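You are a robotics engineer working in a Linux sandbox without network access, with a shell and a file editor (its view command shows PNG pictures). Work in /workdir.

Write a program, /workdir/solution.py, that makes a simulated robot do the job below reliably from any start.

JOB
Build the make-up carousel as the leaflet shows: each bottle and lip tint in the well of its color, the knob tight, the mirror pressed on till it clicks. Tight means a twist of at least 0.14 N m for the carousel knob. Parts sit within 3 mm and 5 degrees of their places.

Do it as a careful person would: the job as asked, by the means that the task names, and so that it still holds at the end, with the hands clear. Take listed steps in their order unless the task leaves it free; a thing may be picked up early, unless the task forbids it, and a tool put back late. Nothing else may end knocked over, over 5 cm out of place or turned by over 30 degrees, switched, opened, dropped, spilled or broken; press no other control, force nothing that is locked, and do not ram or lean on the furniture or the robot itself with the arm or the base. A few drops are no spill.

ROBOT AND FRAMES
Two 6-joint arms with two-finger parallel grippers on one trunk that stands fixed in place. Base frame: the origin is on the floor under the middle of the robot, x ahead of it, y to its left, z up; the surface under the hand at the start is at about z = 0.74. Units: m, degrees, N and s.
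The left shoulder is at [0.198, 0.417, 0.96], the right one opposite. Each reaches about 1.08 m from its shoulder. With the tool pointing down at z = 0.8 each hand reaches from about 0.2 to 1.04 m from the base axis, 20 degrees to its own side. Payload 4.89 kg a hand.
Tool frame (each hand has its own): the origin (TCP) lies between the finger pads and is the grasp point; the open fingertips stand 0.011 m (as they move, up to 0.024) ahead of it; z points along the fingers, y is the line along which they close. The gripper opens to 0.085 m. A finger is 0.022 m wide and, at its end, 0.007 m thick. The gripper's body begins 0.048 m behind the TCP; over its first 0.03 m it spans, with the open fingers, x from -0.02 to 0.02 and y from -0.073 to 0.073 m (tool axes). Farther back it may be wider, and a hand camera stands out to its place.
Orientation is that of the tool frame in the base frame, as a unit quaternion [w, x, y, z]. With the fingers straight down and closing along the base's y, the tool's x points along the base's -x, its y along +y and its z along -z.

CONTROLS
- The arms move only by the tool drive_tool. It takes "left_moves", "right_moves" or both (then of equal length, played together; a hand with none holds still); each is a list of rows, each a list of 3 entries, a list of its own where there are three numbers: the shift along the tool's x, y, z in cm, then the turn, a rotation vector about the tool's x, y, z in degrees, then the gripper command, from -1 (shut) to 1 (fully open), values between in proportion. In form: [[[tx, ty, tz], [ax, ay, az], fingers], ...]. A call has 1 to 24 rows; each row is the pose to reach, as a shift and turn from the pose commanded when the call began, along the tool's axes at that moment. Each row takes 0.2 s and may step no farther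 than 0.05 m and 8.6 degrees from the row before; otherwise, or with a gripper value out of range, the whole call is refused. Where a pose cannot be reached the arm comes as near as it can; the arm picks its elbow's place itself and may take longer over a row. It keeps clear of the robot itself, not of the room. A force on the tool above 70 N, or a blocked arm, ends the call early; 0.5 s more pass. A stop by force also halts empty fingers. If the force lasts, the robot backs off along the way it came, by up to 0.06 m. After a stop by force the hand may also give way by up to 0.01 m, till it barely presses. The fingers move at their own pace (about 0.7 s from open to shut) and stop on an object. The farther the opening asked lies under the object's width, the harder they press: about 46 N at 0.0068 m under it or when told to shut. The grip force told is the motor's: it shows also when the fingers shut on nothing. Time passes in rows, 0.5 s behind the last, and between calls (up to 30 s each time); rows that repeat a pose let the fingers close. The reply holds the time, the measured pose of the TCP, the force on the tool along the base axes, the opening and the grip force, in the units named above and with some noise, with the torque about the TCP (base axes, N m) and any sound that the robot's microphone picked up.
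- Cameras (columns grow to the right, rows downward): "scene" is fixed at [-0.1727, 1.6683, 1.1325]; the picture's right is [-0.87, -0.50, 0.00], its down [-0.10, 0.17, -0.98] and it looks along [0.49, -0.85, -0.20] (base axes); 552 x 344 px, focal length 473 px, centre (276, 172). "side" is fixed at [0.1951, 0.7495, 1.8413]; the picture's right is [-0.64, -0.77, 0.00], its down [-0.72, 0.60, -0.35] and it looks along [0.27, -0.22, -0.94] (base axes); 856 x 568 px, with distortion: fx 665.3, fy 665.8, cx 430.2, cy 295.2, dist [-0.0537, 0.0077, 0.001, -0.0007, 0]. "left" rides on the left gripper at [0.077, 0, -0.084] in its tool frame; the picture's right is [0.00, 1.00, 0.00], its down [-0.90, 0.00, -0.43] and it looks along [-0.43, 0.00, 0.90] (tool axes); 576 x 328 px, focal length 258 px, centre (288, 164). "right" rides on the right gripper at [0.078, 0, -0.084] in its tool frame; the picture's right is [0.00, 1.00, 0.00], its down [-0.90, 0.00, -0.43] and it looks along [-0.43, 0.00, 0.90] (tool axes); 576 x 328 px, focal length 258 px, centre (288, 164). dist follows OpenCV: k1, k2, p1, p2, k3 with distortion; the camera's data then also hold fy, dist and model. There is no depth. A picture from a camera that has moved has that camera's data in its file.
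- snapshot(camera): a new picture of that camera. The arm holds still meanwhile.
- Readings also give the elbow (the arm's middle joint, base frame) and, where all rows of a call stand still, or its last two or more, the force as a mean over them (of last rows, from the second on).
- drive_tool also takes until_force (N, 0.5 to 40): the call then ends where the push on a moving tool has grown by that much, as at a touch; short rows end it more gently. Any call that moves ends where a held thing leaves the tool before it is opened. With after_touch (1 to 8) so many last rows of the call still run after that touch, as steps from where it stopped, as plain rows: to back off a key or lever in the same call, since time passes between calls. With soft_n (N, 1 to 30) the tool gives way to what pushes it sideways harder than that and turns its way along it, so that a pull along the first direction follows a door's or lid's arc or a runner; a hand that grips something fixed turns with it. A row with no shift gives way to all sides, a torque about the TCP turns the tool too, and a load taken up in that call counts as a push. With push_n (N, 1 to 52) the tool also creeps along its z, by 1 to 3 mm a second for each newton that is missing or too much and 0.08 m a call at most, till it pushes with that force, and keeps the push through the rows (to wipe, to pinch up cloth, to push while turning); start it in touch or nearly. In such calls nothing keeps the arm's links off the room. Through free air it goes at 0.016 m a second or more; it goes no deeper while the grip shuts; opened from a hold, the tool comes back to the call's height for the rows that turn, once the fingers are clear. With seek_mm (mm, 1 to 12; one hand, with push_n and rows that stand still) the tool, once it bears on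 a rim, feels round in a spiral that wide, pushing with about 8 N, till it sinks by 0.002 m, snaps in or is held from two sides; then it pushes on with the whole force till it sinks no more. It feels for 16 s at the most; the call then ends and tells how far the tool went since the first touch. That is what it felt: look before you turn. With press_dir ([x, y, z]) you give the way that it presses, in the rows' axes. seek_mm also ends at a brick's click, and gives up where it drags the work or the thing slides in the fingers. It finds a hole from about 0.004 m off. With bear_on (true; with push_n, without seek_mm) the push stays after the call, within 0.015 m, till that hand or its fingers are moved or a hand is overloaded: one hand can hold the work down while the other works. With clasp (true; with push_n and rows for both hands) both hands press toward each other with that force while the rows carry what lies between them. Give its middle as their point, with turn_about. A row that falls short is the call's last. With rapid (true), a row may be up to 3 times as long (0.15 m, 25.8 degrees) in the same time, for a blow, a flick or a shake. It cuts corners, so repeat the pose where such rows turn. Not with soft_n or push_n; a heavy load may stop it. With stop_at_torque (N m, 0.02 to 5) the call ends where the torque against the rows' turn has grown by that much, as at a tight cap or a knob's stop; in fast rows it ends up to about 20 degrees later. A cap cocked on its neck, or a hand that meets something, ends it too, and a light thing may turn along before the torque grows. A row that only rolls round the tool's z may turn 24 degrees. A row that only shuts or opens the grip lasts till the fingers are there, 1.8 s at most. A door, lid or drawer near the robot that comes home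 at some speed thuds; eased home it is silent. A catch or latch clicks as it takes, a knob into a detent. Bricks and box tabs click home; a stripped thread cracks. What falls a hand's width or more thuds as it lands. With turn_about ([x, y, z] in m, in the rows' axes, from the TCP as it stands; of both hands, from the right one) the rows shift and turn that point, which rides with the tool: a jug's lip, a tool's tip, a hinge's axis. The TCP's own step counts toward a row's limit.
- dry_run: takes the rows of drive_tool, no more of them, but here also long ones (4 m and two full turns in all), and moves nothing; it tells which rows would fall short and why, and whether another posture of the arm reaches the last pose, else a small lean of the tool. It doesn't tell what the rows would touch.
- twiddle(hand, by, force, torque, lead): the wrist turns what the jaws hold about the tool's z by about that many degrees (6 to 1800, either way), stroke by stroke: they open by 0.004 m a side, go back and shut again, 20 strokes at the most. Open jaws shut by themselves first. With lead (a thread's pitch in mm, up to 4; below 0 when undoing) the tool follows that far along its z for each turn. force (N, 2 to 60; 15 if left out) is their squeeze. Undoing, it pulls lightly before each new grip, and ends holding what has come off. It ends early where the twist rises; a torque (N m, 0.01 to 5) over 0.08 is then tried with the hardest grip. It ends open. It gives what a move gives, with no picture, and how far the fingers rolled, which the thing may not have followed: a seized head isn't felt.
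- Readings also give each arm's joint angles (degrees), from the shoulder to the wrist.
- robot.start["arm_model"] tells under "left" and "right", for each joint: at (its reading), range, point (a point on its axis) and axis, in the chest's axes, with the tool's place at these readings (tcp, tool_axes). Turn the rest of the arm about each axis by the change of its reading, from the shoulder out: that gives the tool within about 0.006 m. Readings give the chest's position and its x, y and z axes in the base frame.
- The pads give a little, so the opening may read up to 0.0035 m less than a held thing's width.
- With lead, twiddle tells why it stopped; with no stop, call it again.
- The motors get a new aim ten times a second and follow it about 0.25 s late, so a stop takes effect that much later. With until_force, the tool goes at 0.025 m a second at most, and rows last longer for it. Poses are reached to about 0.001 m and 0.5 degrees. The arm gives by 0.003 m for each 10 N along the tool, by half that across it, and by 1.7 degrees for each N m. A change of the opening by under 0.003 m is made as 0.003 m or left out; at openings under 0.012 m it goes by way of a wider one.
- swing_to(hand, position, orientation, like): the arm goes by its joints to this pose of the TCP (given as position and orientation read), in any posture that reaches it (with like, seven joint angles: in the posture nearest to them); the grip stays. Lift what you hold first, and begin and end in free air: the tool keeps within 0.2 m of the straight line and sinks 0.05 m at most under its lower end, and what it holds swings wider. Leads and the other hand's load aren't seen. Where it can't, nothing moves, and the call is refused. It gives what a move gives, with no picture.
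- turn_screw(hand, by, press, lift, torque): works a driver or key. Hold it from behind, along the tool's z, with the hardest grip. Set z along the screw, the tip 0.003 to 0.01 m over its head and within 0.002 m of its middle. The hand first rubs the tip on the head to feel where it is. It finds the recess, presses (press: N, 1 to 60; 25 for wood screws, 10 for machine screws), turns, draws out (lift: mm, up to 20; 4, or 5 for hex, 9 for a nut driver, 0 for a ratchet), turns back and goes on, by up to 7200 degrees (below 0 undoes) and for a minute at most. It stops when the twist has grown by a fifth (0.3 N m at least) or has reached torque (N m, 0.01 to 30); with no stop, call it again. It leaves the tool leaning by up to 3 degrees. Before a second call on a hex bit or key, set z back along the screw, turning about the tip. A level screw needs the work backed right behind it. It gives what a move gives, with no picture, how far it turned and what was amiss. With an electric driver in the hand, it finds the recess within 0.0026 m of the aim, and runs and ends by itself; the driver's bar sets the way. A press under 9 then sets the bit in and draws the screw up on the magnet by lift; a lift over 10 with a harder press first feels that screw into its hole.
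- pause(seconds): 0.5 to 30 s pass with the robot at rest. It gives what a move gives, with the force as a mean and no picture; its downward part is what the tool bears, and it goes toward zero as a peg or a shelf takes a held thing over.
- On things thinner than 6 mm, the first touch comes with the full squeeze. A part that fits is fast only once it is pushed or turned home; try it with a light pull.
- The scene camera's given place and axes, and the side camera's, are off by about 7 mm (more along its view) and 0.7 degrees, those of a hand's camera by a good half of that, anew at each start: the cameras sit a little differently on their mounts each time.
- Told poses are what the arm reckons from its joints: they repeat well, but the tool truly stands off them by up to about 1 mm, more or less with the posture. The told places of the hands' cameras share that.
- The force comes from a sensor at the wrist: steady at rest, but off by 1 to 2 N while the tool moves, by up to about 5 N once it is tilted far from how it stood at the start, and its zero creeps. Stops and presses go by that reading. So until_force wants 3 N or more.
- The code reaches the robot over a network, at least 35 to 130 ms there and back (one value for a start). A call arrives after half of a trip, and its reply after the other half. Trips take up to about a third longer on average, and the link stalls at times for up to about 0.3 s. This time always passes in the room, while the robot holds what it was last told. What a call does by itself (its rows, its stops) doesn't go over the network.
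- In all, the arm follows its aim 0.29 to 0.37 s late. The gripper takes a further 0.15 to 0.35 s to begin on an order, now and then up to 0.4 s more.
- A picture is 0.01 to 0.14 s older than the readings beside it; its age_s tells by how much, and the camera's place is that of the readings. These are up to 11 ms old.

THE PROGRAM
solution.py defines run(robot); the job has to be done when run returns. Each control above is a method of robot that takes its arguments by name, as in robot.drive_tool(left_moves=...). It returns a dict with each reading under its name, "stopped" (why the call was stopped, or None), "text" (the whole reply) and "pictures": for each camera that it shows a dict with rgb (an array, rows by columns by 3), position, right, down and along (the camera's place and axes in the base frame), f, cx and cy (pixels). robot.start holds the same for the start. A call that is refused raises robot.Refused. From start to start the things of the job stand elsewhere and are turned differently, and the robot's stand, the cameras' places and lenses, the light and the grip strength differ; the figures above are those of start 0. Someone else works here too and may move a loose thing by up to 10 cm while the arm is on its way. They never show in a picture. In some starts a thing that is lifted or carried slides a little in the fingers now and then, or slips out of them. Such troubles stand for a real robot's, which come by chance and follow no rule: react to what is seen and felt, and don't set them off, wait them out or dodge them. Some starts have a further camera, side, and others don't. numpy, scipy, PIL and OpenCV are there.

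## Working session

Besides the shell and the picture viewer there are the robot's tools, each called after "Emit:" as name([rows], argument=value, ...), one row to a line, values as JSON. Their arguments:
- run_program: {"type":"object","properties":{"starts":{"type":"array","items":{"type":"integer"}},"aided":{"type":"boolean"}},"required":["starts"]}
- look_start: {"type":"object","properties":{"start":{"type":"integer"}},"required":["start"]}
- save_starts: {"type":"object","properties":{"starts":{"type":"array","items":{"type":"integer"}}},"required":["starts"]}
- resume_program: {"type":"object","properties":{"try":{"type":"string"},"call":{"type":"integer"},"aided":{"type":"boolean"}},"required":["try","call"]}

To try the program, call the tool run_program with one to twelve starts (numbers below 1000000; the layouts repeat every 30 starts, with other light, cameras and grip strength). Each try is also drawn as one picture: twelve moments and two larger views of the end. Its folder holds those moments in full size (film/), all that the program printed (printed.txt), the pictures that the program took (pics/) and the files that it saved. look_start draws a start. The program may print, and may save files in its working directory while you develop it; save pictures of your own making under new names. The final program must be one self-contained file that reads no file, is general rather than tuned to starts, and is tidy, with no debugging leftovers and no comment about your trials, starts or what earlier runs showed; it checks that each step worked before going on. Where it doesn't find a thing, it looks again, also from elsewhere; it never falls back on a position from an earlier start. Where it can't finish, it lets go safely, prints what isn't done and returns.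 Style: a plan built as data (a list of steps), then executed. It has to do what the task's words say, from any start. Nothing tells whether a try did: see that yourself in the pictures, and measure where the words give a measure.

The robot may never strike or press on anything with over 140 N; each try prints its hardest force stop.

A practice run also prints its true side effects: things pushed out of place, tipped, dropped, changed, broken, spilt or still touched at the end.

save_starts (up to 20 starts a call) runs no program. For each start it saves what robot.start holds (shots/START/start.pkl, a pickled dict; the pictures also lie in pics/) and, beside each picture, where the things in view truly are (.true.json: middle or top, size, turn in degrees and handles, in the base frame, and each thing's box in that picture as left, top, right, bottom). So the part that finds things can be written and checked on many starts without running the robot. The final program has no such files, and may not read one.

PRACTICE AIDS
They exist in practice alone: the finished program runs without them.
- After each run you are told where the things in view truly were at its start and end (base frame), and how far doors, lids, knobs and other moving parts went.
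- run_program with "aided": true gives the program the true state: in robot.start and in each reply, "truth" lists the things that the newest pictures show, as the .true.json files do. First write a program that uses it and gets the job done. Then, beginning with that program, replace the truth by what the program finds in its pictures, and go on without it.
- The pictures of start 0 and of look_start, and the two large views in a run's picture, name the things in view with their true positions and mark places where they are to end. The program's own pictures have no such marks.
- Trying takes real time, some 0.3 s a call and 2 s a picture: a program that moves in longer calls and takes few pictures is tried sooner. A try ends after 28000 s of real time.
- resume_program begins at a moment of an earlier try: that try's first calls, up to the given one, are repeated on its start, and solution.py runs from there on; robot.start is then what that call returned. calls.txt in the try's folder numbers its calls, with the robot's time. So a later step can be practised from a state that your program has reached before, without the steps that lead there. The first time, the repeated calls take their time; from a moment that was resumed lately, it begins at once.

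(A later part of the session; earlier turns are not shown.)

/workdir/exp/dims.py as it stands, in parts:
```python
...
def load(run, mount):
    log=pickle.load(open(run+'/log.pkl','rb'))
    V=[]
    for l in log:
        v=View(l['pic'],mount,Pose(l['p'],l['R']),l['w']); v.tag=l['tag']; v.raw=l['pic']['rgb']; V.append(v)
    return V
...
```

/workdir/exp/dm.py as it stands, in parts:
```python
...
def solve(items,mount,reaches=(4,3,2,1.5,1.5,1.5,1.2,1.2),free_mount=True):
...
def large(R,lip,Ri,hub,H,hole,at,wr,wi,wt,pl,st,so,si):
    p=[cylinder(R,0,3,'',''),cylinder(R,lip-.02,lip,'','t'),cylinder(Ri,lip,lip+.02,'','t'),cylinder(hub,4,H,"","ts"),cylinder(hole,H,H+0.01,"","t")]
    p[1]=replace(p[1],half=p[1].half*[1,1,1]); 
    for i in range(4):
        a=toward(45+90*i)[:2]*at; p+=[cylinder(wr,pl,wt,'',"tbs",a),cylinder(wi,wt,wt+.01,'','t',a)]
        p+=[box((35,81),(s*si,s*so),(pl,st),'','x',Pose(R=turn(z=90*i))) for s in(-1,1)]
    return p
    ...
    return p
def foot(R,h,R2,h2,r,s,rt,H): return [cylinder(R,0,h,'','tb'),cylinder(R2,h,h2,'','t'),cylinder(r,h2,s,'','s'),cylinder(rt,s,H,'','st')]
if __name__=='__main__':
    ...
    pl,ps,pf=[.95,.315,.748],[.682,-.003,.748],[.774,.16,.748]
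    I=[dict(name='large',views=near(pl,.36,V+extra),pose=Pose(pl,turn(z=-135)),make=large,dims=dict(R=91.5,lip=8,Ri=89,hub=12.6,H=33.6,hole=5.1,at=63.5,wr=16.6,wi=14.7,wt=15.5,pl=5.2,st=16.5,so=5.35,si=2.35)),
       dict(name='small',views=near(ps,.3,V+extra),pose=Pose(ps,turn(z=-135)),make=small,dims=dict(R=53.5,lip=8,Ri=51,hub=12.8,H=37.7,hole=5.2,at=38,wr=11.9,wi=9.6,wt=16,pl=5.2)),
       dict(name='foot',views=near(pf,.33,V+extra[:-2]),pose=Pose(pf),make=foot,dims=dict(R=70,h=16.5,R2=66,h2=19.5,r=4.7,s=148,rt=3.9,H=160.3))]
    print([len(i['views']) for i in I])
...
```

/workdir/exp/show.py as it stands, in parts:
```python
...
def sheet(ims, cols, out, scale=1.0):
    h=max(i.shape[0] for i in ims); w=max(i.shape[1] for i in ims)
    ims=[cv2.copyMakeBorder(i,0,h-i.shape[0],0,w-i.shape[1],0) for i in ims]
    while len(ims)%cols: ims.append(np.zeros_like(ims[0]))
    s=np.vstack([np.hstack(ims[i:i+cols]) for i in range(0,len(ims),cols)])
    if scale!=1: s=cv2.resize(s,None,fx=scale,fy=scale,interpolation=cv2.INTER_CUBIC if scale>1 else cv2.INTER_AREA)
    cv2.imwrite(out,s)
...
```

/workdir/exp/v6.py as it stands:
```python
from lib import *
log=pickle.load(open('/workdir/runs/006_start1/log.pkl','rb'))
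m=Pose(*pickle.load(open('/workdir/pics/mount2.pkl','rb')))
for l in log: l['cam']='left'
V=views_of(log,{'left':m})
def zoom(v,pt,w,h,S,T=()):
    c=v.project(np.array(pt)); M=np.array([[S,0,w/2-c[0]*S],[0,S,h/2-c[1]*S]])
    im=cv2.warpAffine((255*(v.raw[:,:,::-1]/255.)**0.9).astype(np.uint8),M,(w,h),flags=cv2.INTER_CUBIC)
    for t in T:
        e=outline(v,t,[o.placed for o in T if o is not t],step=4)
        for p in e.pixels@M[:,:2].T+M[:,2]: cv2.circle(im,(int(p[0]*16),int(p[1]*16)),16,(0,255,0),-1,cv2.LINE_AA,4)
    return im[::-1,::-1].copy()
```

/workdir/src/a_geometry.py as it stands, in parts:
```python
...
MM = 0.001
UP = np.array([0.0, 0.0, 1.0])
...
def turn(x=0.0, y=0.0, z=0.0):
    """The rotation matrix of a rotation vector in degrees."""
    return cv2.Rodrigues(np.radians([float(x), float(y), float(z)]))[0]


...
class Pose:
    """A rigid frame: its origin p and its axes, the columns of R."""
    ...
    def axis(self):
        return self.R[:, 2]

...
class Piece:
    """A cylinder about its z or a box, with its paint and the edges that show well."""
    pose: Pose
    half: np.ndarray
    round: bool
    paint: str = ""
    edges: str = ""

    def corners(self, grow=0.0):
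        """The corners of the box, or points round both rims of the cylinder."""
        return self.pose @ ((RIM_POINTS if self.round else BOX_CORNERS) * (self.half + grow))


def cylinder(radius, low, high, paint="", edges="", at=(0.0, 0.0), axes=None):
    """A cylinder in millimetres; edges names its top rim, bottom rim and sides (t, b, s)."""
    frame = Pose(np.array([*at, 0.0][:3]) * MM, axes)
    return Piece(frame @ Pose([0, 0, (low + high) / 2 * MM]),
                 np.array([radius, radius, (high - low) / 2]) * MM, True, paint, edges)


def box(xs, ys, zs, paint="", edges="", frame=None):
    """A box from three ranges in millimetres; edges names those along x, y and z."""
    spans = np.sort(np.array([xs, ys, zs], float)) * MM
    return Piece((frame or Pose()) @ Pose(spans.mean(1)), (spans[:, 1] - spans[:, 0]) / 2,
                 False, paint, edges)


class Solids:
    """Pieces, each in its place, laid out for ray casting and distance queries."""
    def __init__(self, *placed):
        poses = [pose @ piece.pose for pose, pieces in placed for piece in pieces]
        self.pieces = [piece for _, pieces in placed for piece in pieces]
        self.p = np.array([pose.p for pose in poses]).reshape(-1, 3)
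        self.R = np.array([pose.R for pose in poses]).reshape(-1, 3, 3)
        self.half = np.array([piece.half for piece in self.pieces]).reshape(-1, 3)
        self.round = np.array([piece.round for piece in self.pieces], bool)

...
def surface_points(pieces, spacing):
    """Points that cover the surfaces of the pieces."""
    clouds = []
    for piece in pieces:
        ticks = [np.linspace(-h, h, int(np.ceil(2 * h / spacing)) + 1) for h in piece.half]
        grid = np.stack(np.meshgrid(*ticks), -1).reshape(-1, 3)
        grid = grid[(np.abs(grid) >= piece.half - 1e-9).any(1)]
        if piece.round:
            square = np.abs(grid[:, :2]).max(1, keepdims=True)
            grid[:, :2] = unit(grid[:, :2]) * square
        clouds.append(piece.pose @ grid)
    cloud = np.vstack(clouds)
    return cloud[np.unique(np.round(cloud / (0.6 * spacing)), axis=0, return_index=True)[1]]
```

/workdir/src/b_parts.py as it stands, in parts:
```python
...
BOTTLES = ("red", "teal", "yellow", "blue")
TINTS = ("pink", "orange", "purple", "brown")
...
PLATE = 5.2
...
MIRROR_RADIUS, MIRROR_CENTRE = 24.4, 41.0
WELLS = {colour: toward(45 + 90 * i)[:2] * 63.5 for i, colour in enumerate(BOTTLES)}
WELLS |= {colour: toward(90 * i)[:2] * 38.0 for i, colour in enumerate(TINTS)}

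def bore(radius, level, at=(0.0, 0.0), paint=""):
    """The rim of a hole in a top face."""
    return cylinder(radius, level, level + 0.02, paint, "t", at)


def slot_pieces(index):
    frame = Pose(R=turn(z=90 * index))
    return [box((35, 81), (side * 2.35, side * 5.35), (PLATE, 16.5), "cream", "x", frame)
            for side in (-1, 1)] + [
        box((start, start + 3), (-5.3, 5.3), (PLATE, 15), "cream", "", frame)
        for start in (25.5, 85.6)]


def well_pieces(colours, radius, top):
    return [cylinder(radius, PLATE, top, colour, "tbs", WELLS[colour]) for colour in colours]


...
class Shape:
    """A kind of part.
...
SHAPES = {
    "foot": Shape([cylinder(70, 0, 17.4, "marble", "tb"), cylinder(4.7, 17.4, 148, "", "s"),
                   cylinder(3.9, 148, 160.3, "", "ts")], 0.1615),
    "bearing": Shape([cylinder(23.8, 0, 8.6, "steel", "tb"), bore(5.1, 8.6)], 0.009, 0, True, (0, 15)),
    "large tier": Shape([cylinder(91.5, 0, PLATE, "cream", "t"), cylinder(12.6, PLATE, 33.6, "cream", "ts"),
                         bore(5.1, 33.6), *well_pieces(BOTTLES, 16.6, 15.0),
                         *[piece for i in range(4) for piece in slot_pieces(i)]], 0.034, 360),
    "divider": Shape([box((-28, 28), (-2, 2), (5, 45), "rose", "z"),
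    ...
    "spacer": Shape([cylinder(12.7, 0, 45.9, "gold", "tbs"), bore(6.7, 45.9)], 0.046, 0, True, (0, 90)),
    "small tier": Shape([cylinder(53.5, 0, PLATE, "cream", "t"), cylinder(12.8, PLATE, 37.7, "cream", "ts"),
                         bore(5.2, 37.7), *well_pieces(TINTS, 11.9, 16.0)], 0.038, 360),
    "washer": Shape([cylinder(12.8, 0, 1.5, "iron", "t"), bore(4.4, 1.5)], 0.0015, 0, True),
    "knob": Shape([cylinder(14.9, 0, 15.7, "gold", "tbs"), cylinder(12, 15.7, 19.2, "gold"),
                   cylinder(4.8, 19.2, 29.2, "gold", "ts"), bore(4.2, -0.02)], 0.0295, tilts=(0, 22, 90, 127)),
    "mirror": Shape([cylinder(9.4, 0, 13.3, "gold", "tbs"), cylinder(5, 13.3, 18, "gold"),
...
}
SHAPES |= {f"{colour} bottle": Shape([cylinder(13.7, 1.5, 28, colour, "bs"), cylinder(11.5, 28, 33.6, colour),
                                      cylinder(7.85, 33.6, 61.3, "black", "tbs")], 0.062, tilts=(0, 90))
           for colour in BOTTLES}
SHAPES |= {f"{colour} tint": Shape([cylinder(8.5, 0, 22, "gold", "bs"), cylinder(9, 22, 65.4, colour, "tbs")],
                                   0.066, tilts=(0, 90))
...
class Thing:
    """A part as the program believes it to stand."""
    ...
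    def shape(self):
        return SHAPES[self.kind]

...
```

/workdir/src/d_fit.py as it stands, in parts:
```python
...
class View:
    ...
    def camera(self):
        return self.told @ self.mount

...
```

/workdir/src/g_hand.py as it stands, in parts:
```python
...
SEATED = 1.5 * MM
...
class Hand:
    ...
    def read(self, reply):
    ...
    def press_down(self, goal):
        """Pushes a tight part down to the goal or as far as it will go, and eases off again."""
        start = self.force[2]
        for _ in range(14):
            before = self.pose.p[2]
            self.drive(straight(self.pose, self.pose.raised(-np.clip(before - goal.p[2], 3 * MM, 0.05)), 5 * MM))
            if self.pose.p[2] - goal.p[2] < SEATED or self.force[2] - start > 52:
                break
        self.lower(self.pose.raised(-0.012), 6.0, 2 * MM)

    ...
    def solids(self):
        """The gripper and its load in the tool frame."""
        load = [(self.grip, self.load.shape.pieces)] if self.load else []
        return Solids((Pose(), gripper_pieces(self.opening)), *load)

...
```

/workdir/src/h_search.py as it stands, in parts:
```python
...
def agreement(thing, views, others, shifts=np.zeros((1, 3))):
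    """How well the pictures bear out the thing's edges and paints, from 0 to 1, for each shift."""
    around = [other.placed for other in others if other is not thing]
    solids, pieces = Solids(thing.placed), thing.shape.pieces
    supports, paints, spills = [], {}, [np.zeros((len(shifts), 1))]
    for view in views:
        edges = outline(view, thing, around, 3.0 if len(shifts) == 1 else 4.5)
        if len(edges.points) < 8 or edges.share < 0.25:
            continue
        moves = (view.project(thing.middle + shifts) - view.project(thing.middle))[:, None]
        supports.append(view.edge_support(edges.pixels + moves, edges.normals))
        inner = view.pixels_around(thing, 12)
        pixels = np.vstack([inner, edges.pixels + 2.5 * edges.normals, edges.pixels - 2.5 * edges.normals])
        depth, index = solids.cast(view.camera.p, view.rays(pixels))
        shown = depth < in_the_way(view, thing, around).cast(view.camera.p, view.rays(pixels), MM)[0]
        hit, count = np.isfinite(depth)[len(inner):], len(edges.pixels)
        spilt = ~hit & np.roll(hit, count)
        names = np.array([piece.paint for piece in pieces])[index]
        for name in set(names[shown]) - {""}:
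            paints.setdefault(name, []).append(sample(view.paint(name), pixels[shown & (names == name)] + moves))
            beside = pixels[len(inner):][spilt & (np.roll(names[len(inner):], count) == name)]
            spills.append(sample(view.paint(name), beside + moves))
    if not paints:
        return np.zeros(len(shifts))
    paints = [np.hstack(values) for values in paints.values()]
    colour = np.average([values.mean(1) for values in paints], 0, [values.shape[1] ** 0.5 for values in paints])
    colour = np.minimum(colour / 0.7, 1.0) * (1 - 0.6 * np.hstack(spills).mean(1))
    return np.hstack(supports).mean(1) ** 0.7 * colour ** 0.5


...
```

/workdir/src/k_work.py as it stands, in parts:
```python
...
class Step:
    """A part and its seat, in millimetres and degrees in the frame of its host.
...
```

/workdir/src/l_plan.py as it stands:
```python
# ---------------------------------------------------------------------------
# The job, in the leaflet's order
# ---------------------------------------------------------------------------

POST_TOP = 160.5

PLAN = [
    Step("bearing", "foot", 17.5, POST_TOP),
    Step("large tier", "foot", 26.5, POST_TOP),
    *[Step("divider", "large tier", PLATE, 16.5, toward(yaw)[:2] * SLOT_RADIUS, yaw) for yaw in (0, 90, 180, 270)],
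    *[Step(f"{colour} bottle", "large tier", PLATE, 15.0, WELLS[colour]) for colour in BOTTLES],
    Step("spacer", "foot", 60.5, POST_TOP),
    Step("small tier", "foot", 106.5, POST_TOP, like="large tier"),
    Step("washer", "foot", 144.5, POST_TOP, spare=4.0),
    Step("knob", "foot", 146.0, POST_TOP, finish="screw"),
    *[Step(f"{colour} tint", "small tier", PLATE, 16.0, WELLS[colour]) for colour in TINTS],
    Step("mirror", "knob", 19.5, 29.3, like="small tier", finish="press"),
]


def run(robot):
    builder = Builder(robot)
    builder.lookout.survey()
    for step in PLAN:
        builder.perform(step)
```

View /workdir/pics/a.png

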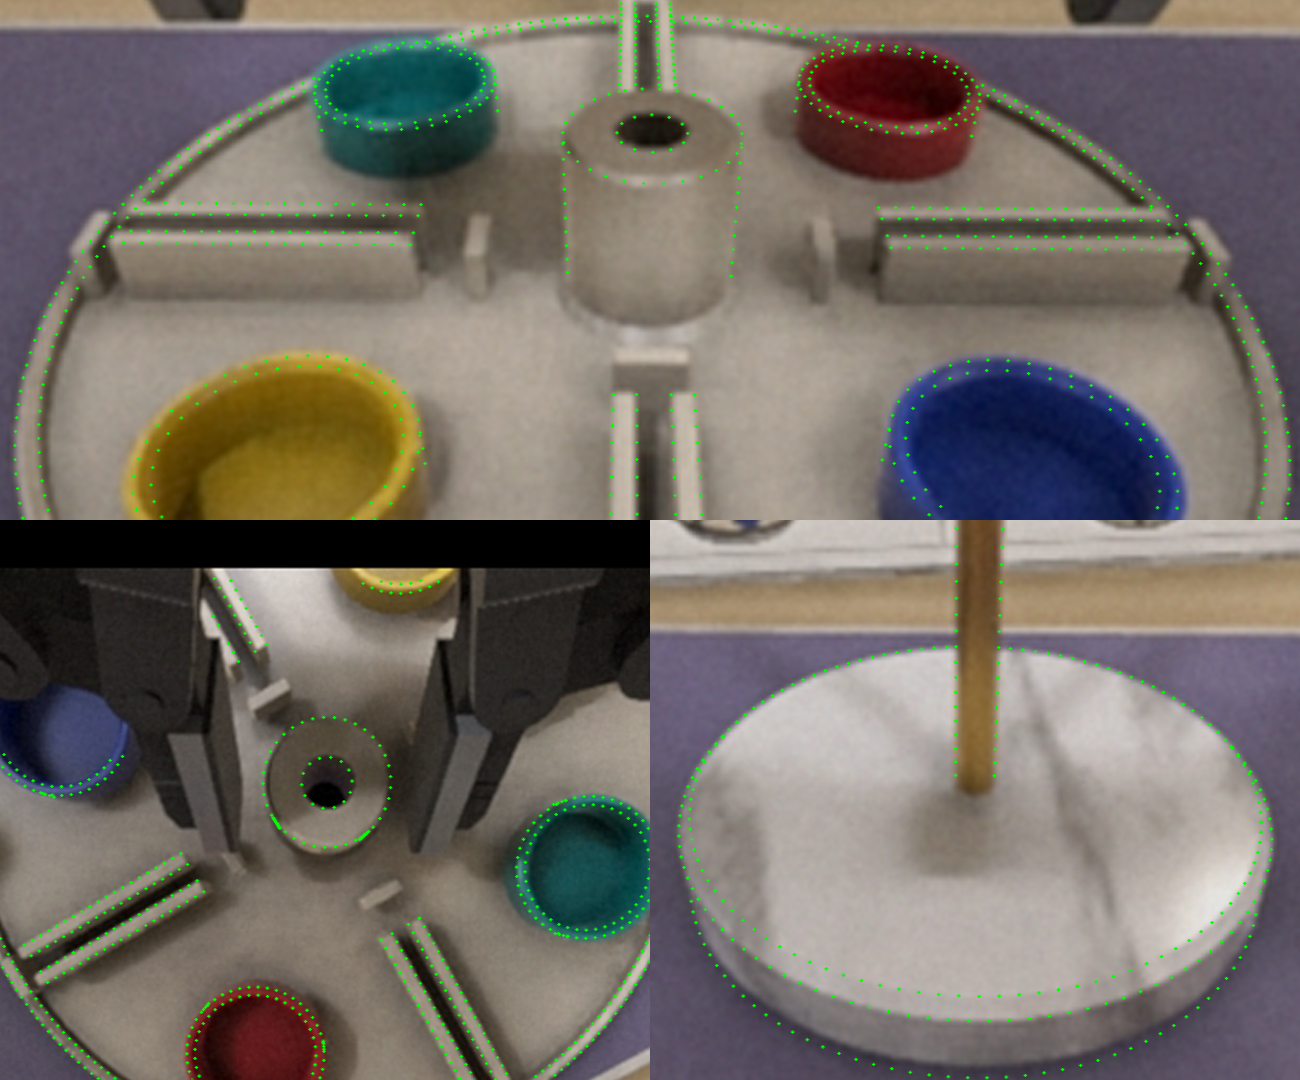

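```bash
cd /workdir && export OMP_NUM_THREADS=1 OPENBLAS_NUM_THREADS=1 && python - <<'E'
import re
p='src/a_geometry.py'; s=open(p).read()
s=s.replace('''    """A cylinder about its z or a box, with its paint and the edges that show well."""
    pose: Pose
    half: np.ndarray
    round: bool
    paint: str = ""
    edges: str = ""
''','''    """A cylinder about its z or a box, with its paint and the edges that show well."""
    pose: Pose
    half: np.ndarray
    round: bool
    paint: str = ""
    edges: str = ""

    @property
    def solid(self):
        return self.half[2] > 0
''')
s=s.replace('''        poses = [pose @ piece.pose for pose, pieces in placed for piece in pieces]
        self.pieces = [piece for _, pieces in placed for piece in pieces]
''','''        poses = [pose @ piece.pose for pose, pieces in placed for piece in pieces if piece.solid]
        self.pieces = [piece for _, pieces in placed for piece in pieces if piece.solid]
''')
s=s.replace('''    for piece in pieces:
        ticks =''','''    for piece in Solids((Pose(), pieces)).pieces:
        ticks =''')
open(p,'w').write(s)
p='src/b_parts.py'; s=open(p).read()
s=s.replace('''def bore(radius, level, at=(0.0, 0.0), paint=""):
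    """The rim of a hole in a top face."""
    return cylinder(radius, level, level + 0.02, paint, "t", at)
''','''def rim(radius, level, at=(0.0, 0.0)):
    """A round edge that takes up no room, as that of a hole or a thin lip."""
    return cylinder(radius, level, level, "", "t", at)
''').replace('bore(4.2, -0.02)','rim(4.2, 0)').replace('bore(','rim(')
open(p,'w').write(s)
p='src/d_fit.py'; s=open(p).read()
s=s.replace('''            for piece in pieces:
                local = (self.camera''','''            for piece in Solids((pose, pieces)).pieces:
                local = (self.camera''')
open(p,'w').write(s)
p='src/h_search.py'; s=open(p).read()
s=s.replace("solids, pieces = Solids(thing.placed), thing.shape.pieces","solids = Solids(thing.placed)").replace("for piece in pieces])[index]","for piece in solids.pieces])[index]")
open(p,'w').write(s)
p='exp/dm.py'; s=open(p).read()
s=s.replace("cylinder(R,lip-.02,lip,'','t'),cylinder(Ri,lip,lip+.02,'','t')","rim(R,lip),rim(Ri,lip)").replace("    p[1]=replace(p[1],half=p[1].half*[1,1,1]); \n","")
s=s.replace("def foot(R,h,R2,h2,r,s,rt,H): return [cylinder(R,0,h,'','tb')","def foot(R,b,h,R2,h2,r,s,rt,H): return [cylinder(R,b,h,'','tb')").replace("dict(R=70,h=16.5","dict(R=70,b=3,h=16.5").replace("at=63.5,wr=16.6,wi=14.7,wt=15.5","at=64.5,wr=16.8,wi=14.8,wt=16").replace("R=91.5","R=92.2").replace("R=53.5","R=54.2")
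open(p,'w').write(s)
E
cd exp; python dm.py
```

```text
[20, 39, 26]
rms 0.24 24802 mount [2.33 0.08 3.73] [ 0.435 -0.035 -0.186]
large [0.9499 0.3147 0.748 ] yaw -135.0 w 0.40 {'R': 92.26, 'lip': 7.79, 'Ri': 89.43, 'hub': 13.05, 'H': 33.46, 'hole': 5.15, 'at': 65.06, 'wr': 17.08, 'wi': 14.63, 'wt': 16.07, 'pl': 5.36, 'st': 16.69, 'so': 5.24, 'si': 2.25}
small [ 0.6809 -0.0031  0.748 ] yaw -135.1 w 0.36 {'R': 54.35, 'lip': 7.81, 'Ri': 51.49, 'hub': 12.92, 'H': 37.6, 'hole': 5.21, 'at': 38.08, 'wr': 12.01, 'wi': 9.76, 'wt': 16.45, 'pl': 5.4}
foot [0.7729 0.1593 0.748 ] yaw 0.0 w 0.48 {'R': 70.09, 'b': 4.02, 'h': 16.98, 'R2': 67.18, 'h2': 20.4, 'r': 4.68, 's': 148.0, 'rt': 3.86, 'H': 160.25}
```

View /workdir/pics/a.png

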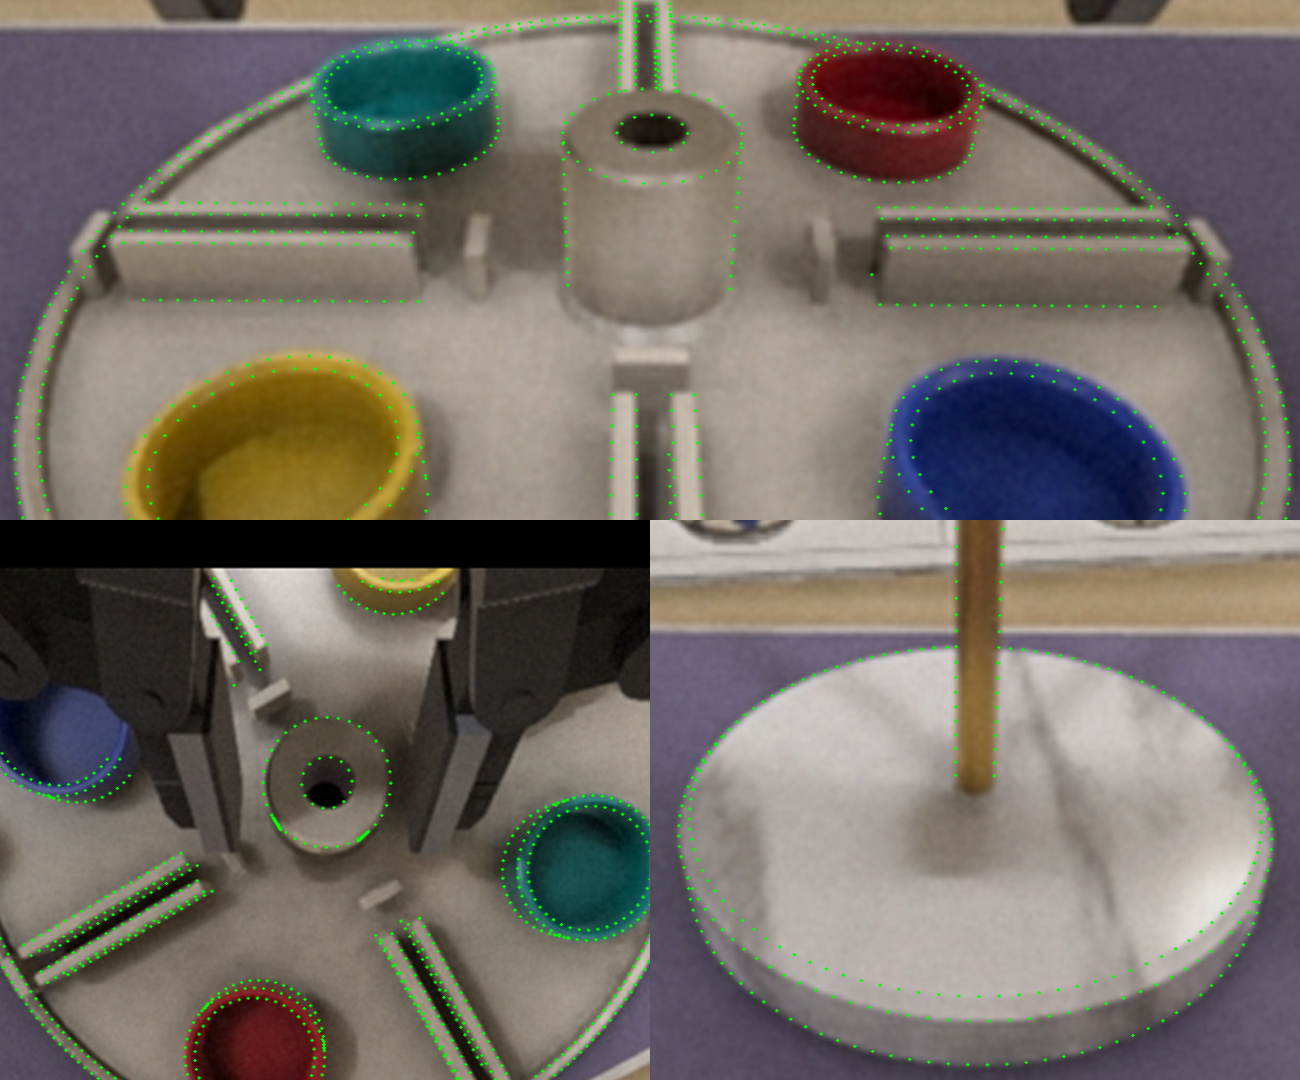

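```bash
cd /workdir/exp && export OMP_NUM_THREADS=1 OPENBLAS_NUM_THREADS=1 && cat > dm2.py <<'E'
from dm import *
p,R,big=pickle.load(open('/workdir/pics/dm.pkl','rb')); m.p,m.R=p,R
old={n:(Pose(p,R),d) for n,p,R,d in pickle.load(open('/workdir/pics/items.pkl','rb'))}
vs=lambda *t:[v for v in V if v.tag in t]
def it(n,make,dims,**k): return dict(name=n,views=vs(n),pose=old[n][0],make=make,dims=dims,**k)
I=[it('bearing',lambda R,b,h,hole:[cylinder(R,b,h,'','tb'),rim(hole,h)],dict(R=23.8,b=0,h=8.6,hole=5.1)),
 it('spacer',lambda R,h,hole:[cylinder(R,0,h,'','tbs'),rim(hole,h)],dict(R=12.7,h=45.9,hole=6.7)),
 it('blue',lambda R,b,h,r,c,H:[cylinder(R,b,h,'','bs'),cylinder(r,c,H,'','tbs')],dict(R=13.7,b=1.5,h=28,r=7.85,c=33.6,H=61.3)),
 it('pink',lambda R,b,h,r,H:[cylinder(R,b,h,'','bs'),cylinder(r,h,H,'','tbs')],dict(R=8.5,b=0,h=22,r=9,H=65.4)),
 it('divider',lambda a,t,H:[box((-a+5,a-5),(-t,t),(H-1,H),'','x'),box((-a,a),(-t,t),(12,H-5),'','z')],dict(a=28,t=2,H=50)),
 it('washer',lambda R,h,hole,r,H:[cylinder(R,h-1.5,h,'','t'),rim(hole,h),cylinder(r,h,H,'','t')],dict(R=12.8,h=10.3,hole=4.4,r=4.2,H=14.8)),
 it('knob',lambda R,b,h,r2,h2,r,H:[cylinder(R,b,h,'','tbs'),cylinder(r2,h,h2,'','t'),cylinder(r,h2,H,'','ts')],dict(R=14.9,b=0,h=15.7,r2=12,h2=19.2,r=4.8,H=29.2)),
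 it('mirror',lambda R,t,r,a,b,hole:[cylinder(R,-t,t,'','tb'),cylinder(r,a,b,'','tbs',axes=turn(y=90)),cylinder(hole,b,b+.01,'','t',axes=turn(y=90))],old['mirror'][1],sig=[.003,.003,.003,5,5,5])]
solve(I,m,(3,2,2,1.5,1.5,1.5),False)
ims=[]
for i,(S,cz) in zip(I,((2.3,.005),(2.1,.023),(1.7,.03),(1.7,.033),(1.6,.025),(3.8,.008),(3,.015),(1.7,0))):
    sh=Shape.__new__(Shape); sh.middle=UP*0.01; sh.extent=0.1; sh.pieces=i['make'](**i['dims']); SHAPES[i['name']+'x']=sh
    W=sorted(i['views'],key=lambda v:v.camera.axis[2]); t=Thing(i['name']+'x',i['pose'])
    ims+=[zoom(W[-1],t.pose.p+UP*cz,330,280,S*1.2,[t]),zoom(W[len(W)//2],t.pose.p+UP*cz,330,280,S*1.2,[])]
sheet(ims,4,'/workdir/pics/a.png')
E
python dm2.py
```

```text
rms 0.274 5041 mount [2.33 0.08 3.73] [ 0.435 -0.035 -0.186]
bearing [0.7344 0.3876 0.748 ] yaw 0.0 w 0.39 {'R': 23.79, 'b': 0.55, 'h': 8.46, 'hole': 5.09}
spacer [0.5608 0.0053 0.748 ] yaw 0.0 w 0.45 {'R': 12.69, 'h': 46.02, 'hole': 6.77}
blue [0.8756 0.4384 0.748 ] yaw -0.0 w 0.49 {'R': 13.73, 'b': 1.81, 'h': 28.0, 'r': 7.87, 'c': 33.55, 'H': 60.85}
pink [0.3867 0.017  0.748 ] yaw -0.0 w 0.53 {'R': 8.66, 'b': 0.71, 'h': 21.88, 'r': 9.02, 'H': 65.2}
divider [ 0.5084 -0.0638  0.748 ] yaw -135.1 w 0.53 {'a': 27.94, 't': 2.05, 'H': 49.98}
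washer [0.5819 0.0606 0.748 ] yaw 0.0 w 0.42 {'R': 12.83, 'h': 10.52, 'hole': 4.81, 'r': 4.18, 'H': 14.73}
knob [0.689  0.3311 0.748 ] yaw 0.0 w 0.47 {'R': 15.0, 'b': 2.12, 'h': 15.75, 'r2': 12.01, 'h2': 19.26, 'r': 5.12, 'H': 28.99}
mirror [ 0.6103 -0.0791  0.7569] yaw 0.2 w 0.37 {'R': 24.04, 't': 2.57, 'r': 9.62, 'a': 28.74, 'b': 41.28, 'hole': 4.69}
```

View /workdir/pics/a.png

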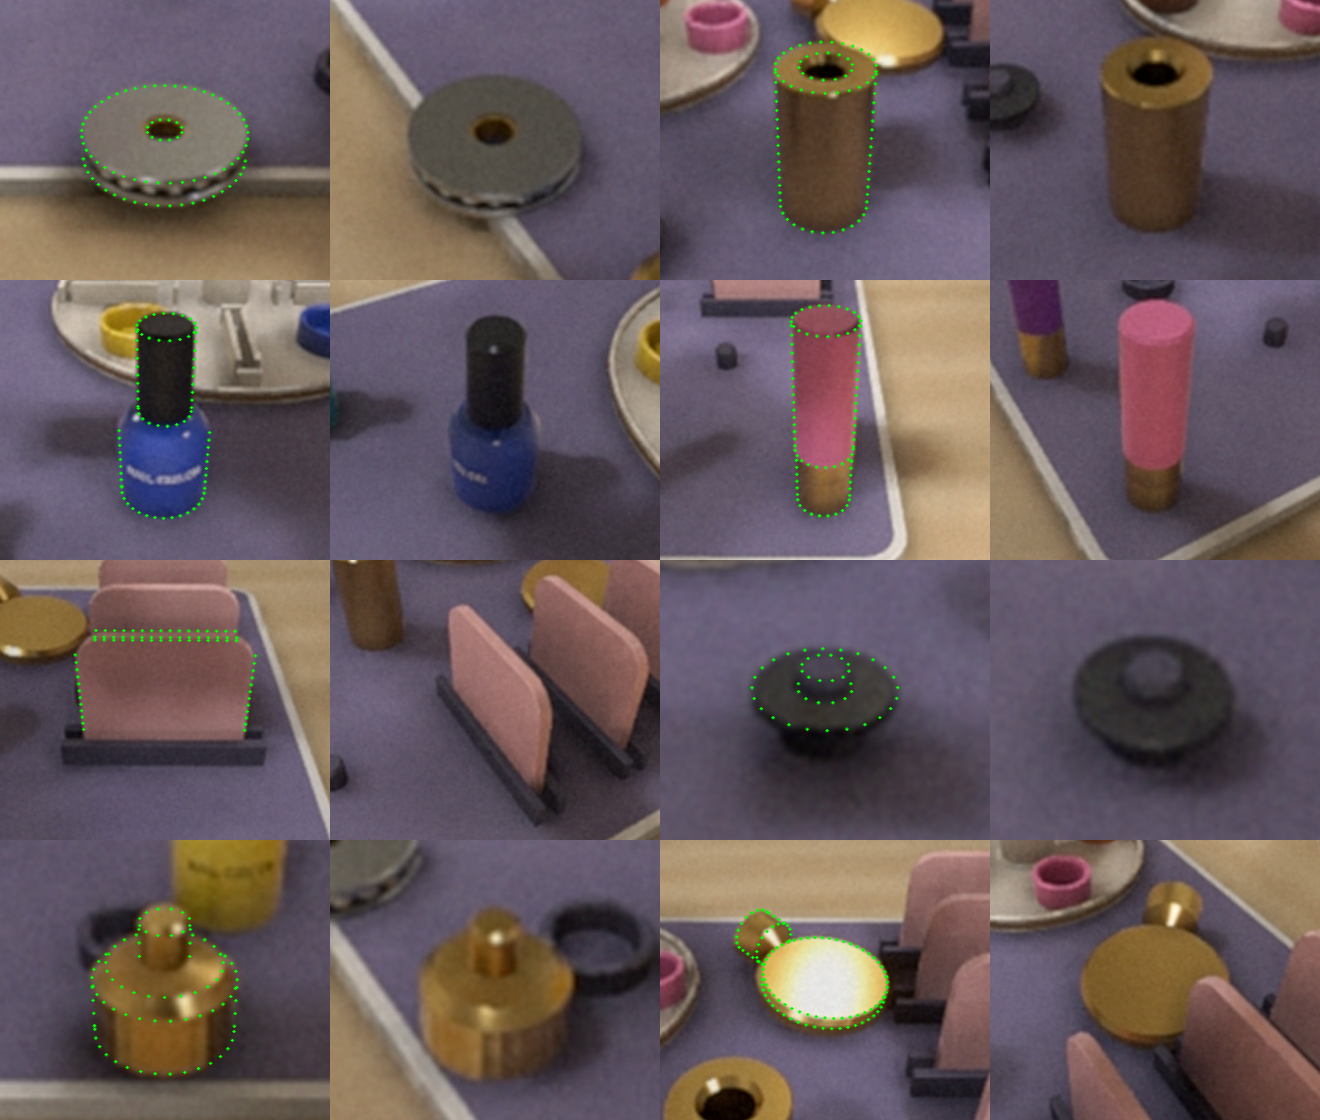

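```bash
cd /workdir && python - <<'E'
p='src/b_parts.py'; s=open(p).read()
s=s.replace("[:2] * 63.5","[:2] * 65.0")
s=s.replace('''    "foot": Shape([cylinder(70, 0, 17.4, "marble", "tb"), cylinder(4.7, 17.4, 148, "", "s"),
                   cylinder(3.9, 148, 160.3, "", "ts")], 0.1615),
    "bearing": Shape([cylinder(23.8, 0, 8.6, "steel", "tb"), rim(5.1, 8.6)], 0.009, 0, True, (0, 15)),
    "large tier": Shape([cylinder(91.5, 0, PLATE, "cream", "t"), cylinder(12.6, PLATE, 33.6, "cream", "ts"),
                         rim(5.1, 33.6), *well_pieces(BOTTLES, 16.6, 15.0),
''','''    "foot": Shape([cylinder(60, 0, 4), cylinder(70, 4, 17, "marble", "tb"), cylinder(67.1, 17, 20.3, "marble", "t"),
                   cylinder(4.7, 20.3, 146.5, "", "s"), cylinder(3.9, 146.5, 160.3, "", "ts")], 0.1615),
    "bearing": Shape([cylinder(23.8, 0.3, 8.5, "steel", "tb"), rim(5.1, 8.5)], 0.0088, 0, True, (0, 15)),
    "large tier": Shape([cylinder(92, 0, PLATE, "cream"), rim(92.2, 7.7), cylinder(13, PLATE, 33.5, "cream", "ts"),
                         rim(5.1, 33.5), *well_pieces(BOTTLES, 17.05, 16.0),
''')
s=s.replace('''    "small tier": Shape([cylinder(53.5, 0, PLATE, "cream", "t"), cylinder(12.8, PLATE, 37.7, "cream", "ts"),
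                         rim(5.2, 37.7), *well_pieces(TINTS, 11.9, 16.0)], 0.038, 360),''','''    "small tier": Shape([cylinder(54, 0, PLATE, "cream"), rim(54.3, 7.7), cylinder(12.9, PLATE, 37.6, "cream", "ts"),
                         rim(5.2, 37.6), *well_pieces(TINTS, 12.0, 16.4)], 0.038, 360),''')
s=s.replace("(side * 2.35, side * 5.35), (PLATE, 16.5)","(side * 2.25, side * 5.25), (PLATE, 16.6)")
s=s.replace('''cylinder(14.9, 0, 15.7, "gold", "tbs"), cylinder(12, 15.7, 19.2, "gold"),
                   cylinder(4.8, 19.2, 29.2, "gold", "ts"), rim(4.2, 0)]''','''cylinder(13.5, 0, 1.5, "gold"), cylinder(15, 1.5, 15.7, "gold", "tbs"),
                   cylinder(12, 15.7, 19.2, "gold"), cylinder(5, 19.2, 29, "gold", "ts"), rim(4.2, 0)]''')
s=s.replace('cylinder(13.7, 1.5, 28, colour, "bs")','cylinder(12, 0, 1.8, colour), cylinder(13.7, 1.8, 28, colour, "bs")').replace('''cylinder(11.5, 28, 33.6, colour),
                                      cylinder(7.85, 33.6, 61.3, "black", "tbs")], 0.062, tilts=(0, 90))''','''
                                      cylinder(11.5, 28, 33.6, colour), cylinder(7.85, 33.6, 61, "black", "tbs")],
                                     0.062, tilts=(0, 90))''').replace('"bs"), \n','"bs"),\n')
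s=s.replace('cylinder(8.5, 0, 22, "gold", "bs"), cylinder(9, 22, 65.4, colour, "tbs")','cylinder(8.6, 0.5, 22, "gold", "bs"), cylinder(9, 22, 65.3, colour, "tbs")')
open(p,'w').write(s)
p='src/l_plan.py'; s=open(p).read()
s=s.replace("17.5, POST","20.0, POST").replace("26.5, POST","29.0, POST").replace("PLATE, 15.0","PLATE, 16.0").replace("60.5, POST_TOP),\n    Step(\"small","62.5, POST_TOP),\n    Step(\"small").replace("106.5","108.5").replace("144.5","146.5").replace("146.0","148.0")
open(p,'w').write(s)
p='src/g_hand.py'; s=open(p).read()
s=s.replace('''            if self.pose.p[2] - goal.p[2] < SEATED or self.force[2] - start > 52:
''','''            stalled = before - self.pose.p[2] < 0.7 * MM
            if (stalled and self.pose.p[2] - goal.p[2] < SEATED) or self.force[2] - start > 50:
''')
open(p,'w').write(s)
E
cat src/l_plan.py | sed -n 7,22p; echo '{"until":5,"text":120}' > dev.json; ./build.sh exp/dev.py
```

```text
PLAN = [
    Step("bearing", "foot", 20.0, POST_TOP),
    Step("large tier", "foot", 29.0, POST_TOP),
    *[Step("divider", "large tier", PLATE, 16.5, toward(yaw)[:2] * SLOT_RADIUS, yaw) for yaw in (0, 90, 180, 270)],
    *[Step(f"{colour} bottle", "large tier", PLATE, 16.0, WELLS[colour]) for colour in BOTTLES],
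    Step("spacer", "foot", 62.5, POST_TOP),
    Step("small tier", "foot", 108.5, POST_TOP, like="large tier"),
    Step("washer", "foot", 146.5, POST_TOP, spare=4.0),
    Step("knob", "foot", 148.0, POST_TOP, finish="screw"),
    *[Step(f"{colour} tint", "small tier", PLATE, 16.0, WELLS[colour]) for colour in TINTS],
    Step("mirror", "knob", 19.5, 29.3, like="small tier", finish="press"),
]


def run(robot):
    builder = Builder(robot)
```

Emit:
run_program(starts=[1], aided=true)

```text
start 1: the program ran to its end; ended at 251 s after 172 calls; force stops 0; side effects: mc divider0 is still touched; picture: runs/018_start1/film.png
truly, at the start (base frame, m): carousel foot middle [0.774, 0.16, 0.829], turned -135.0 degrees; turntable bearing middle [0.735, 0.388, 0.752], turned -163.0 degrees; large carousel tier middle [0.95, 0.315, 0.765], turned -135.0 degrees; carousel divider middle [0.509, -0.064, 0.773], turned -135.0 degrees; carousel divider middle [0.535, -0.089, 0.773], turned -135.0 degrees; carousel divider middle [0.56, -0.115, 0.773], turned -135.0 degrees; carousel divider middle [0.585, -0.14, 0.773], turned -135.0 degrees; red nail lacquer middle [0.675, 0.244, 0.779], turned 154.0 degrees; teal nail lacquer middle [0.887, 0.516, 0.779], turned 167.0 degrees; yellow nail lacquer middle [0.716, 0.283, 0.779], turned -133.0 degrees; blue nail lacquer middle [0.876, 0.439, 0.779], turned -135.0 degrees; carousel spacer middle [0.561, 0.006, 0.771], turned -160.0 degrees; small carousel tier middle [0.682, -0.003, 0.767], turned -135.0 degrees; pink lip tint middle [0.387, 0.017, 0.781], turned 138.0 degrees; orange lip tint middle [0.615, 0.273, 0.781], turned 146.0 degrees; purple lip tint middle [0.438, 0.074, 0.781], turned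 -111.0 degrees
truly, at the end (base frame, m): carousel foot middle [0.774, 0.16, 0.829], turned -135.0 degrees; turntable bearing middle [0.774, 0.16, 0.772], turned -129.0 degrees; large carousel tier middle [0.774, 0.16, 0.794], turned 161.0 degrees; carousel divider middle [0.722, 0.172, 0.819], turned 166.0 degrees; carousel divider middle [0.535, -0.089, 0.773], turned -135.0 degrees; carousel divider middle [0.56, -0.115, 0.773], turned -135.0 degrees; carousel divider middle [0.586, -0.14, 0.773], turned -135.0 degrees; red nail lacquer middle [0.675, 0.244, 0.779], turned 154.0 degrees; teal nail lacquer middle [0.887, 0.516, 0.779], turned 167.0 degrees; yellow nail lacquer middle [0.716, 0.283, 0.779], turned -133.0 degrees; blue nail lacquer middle [0.876, 0.439, 0.779], turned -135.0 degrees; carousel spacer middle [0.562, 0.006, 0.771], turned -160.0 degrees; small carousel tier middle [0.682, -0.003, 0.767], turned -135.0 degrees; pink lip tint middle [0.388, 0.017, 0.781], turned 138.0 degrees; orange lip tint middle [0.615, 0.273, 0.781], turned 146.0 degrees; purple lip tint middle [0.438, 0.074, 0.781], turned -111.0 degrees
EXC     raise Setback(f"the {step.kind} does not go in")
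<run_path>.Setback: the divider does not go in
```

```bash
cd /workdir && ./lg
```

```text
CP 0 call 58 t=89 cpu=44 pic=18 bearing
seen bearing 0.80 [0.08,-0.21,-0.03] [0,0,0] t0
take #68 bearing left c38 lean 38 world 37/38 tip [-6.0,3.0,8.0] gap 6
seen bearing 0.77 [0.15,-0.28,-0.2] [0,0,0] t0
#73 uf7.0 z=774.6 F=[2.0,1.5,-0.5] w=59.2 | 
seen bearing 0.69 [0.06,0.12,-0.14] [0,0,0] t0
load 0.7 [0.04,0.22,0.03] [0,-0.1,0] w48.0
load 0.71 [0.01,-0.46,0.01] [0,0,0] w48.0
host foot 0.87 [-0.2,0.06,0.1] [-0.1,0,-0.2]
load 0.69 [0.15,-0.18,0.11] [0,0,0] w48.0
host foot 0.87 [0.13,0,-0.12] [0,0,0]
#86 uf3.5 z=928.3 F=[2.1,1.3,-1.6] w=48.0 | 
#87 uf5.0 z=919.6 F=[2.2,1.0,-0.1] w=48.0 | r 4: TOUCH
#88 uf3.5 z=919.7 F=[2.0,1.2,-0.3] w=48.0 | r 4: TOUCH
#89 { z=880.8 F=[0.7,1.8,19.0] w=48.0 | 
#90 { z=829.5 F=[1.0,1.9,16.6] w=47.5 | 
#91 { z=794.3 F=[3.3,0.8,18.9] w=47.5 | 
#92 { z=791.6 F=[1.9,3.0,20.9] w=47.5 | 
#93 { z=791.5 F=[2.3,1.6,25.4] w=47.5 | 
#94 uf6.0 z=791.4 F=[2.0,-1.1,1.1] w=47.5 | r 3: TOUCH
> bearing left -1.6
CP 1 call 97 t=150 cpu=51 pic=26 large tier
take #97 large tier left c16 lean -30 world 30/30 tip [4.0,6.0,22.0] gap 6
seen large tier 0.89 [0.24,-0.03,0.15] [-0.2,-0.1,-0.2] t0
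#102 uf7.0 z=791.7 F=[-0.1,0.2,1.2] w=37.6 | 
seen large tier 0.85 [0.03,-0.02,0.11] [0,0,0] t0
load 0.75 [-0.65,0.71,-0.23] [-0.1,-0.3,0.8] w24.9
load 0.74 [-0.01,-0.46,0.14] [-0.3,-0.2,0.2] w24.9
host foot 0 [0,0,0] [0,0,0]
load 0.75 [0.02,-0.22,0.04] [-0.1,0.1,0] w24.9
host foot 0 [0,0,0] [0,0,0]
#115 uf3.5 z=945.3 F=[-1.8,-0.7,-0.5] w=24.9 | 
#116 uf5.0 z=837.9 F=[-1.4,-1.0,-0.3] w=24.9 | 
#117 uf5.0 z=824.0 F=[-1.8,-1.2,3.3] w=24.4 | 
#118 uf3.5 z=823.9 F=[-2.1,-0.3,2.6] w=24.0 | r 3: TOUCH
#119 { z=823.9 F=[-3.8,-0.3,11.5] w=24.0 | 
#120 { z=823.3 F=[-5.9,-0.5,19.8] w=24.0 | 
#121 { z=820.0 F=[-5.8,-1.0,20.4] w=24.0 | 
#122 { z=819.9 F=[-8.1,-1.1,27.7] w=24.0 | 
#123 uf6.0 z=819.0 F=[-4.0,-1.2,1.8] w=24.0 | r 4: TOUCH
> large tier left -0.1
CP 2 call 126 t=194 cpu=57 pic=31 divider
take #126 divider left c2 lean -0 world 0/0 tip [0,0,31.0] gap 6
seen divider 0.80 [4.53,0.08,-0.14] [0,0,-0.5] t0
#131 uf7.0 z=804.1 F=[-0.1,0,0.1] w=15.6 | 
seen divider 0.78 [-0.85,0,-0.72] [0,0,0] t0
load 0.78 [-0.33,0.31,-0.22] [-0.1,0,0.1] w4.0
load 0.76 [-0.56,-0.42,-0.39] [0.1,0,0] w4.0
host large tier 0.6 [-0.09,0.21,-0.12] [0,0,-0.3]
load 0.71 [-0.45,0.31,-0.3] [0,0,0] w4.0
host large tier 0.58 [-0.13,0.13,-0.05] [0,0,-0.1]
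#144 uf3.5 z=849.2 F=[0.1,0,1.4] w=4.0 | r 5: TOUCH
#146 uf3.5 z=849.4 F=[0,0.1,1.0] w=4.0 | r 4: TOUCH
#148 uf3.5 z=849.4 F=[0.1,0.2,0.7] w=4.0 | r 4: TOUCH
#150 uf3.5 z=849.3 F=[-0.4,0.3,0.8] w=4.0 | r 4: TOUCH
#152 uf3.5 z=849.1 F=[-0.1,0.3,1.2] w=4.0 | r 4: TOUCH
#154 uf3.5 z=849.1 F=[0.1,0.4,0.6] w=4.0 | r 4: TOUCH
#156 uf3.5 z=849.4 F=[0.2,-0.1,0.9] w=4.0 | r 5: TOUCH
#158 uf3.5 z=849.2 F=[0.4,0,0.9] w=4.0 | r 4: TOUCH
#160 uf3.5 z=849.5 F=[-0.4,0.2,1.2] w=4.0 | r 5: TOUCH
#162 uf3.5 z=849.3 F=[0.2,0.3,0.9] w=4.0 | r 3: TOUCH
#164 uf3.5 z=849.5 F=[0.2,0.2,0.5] w=4.0 | r 4: TOUCH
#166 uf3.5 z=849.3 F=[-0.2,0.6,0.8] w=4.0 | r 4: TOUCH
#168 uf3.5 z=849.0 F=[0.2,0.4,0.8] w=4.0 | r 4: TOUCH
#170 uf3.5 z=849.4 F=[0,0.5,0.6] w=4.0 | r 5: TOUCH
#172 uf3.5 z=849.1 F=[0.4,0.5,1.1] w=4.0 | r 5: TOUCH
! perform the divider does not go in
line 1843,in insert
getattr(self,step.finish)(step,hand,tool_at)
~~~~~~~~~~~~~~~~~~~~~~~~~~^^^^^^^^^^^^^^^^^^^^^
File "solution.py",line 1850,in slide
self.find_way_in(step,hand,tool_at)
~~~~~~~~~~~~~~~~^^^^^^^^^^^^^^^^^^^^^
File "solution.py",line 1870,in find_way_in
raise Setback(f"the {step.kind} does not go in")
<run_path>.Setback: the divider does not go in

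END t=251 cpu=58
```

```bash
cd /workdir/exp && export OMP_NUM_THREADS=1 OPENBLAS_NUM_THREADS=1 && python ov.py 018 "[31,32,33,34,35,36]" 2 1.3
```

```text
Traceback (most recent call last):
  File "/workdir/exp/ov.py", line 17, in <module>
    im=overlay(v,[] if len(sys.argv)>6 else T,sc)
  File "/workdir/exp/lib.py", line 52, in overlay
    e=outline(v,t,[o.placed for o in things if o is not t])
  File "/workdir/src/d_fit.py", line 210, in outline
    points, directions = np.vstack(points), np.vstack(directions)
                         ~~~~~~~~~^^^^^^^^
ValueError: need at least one array to concatenate
```

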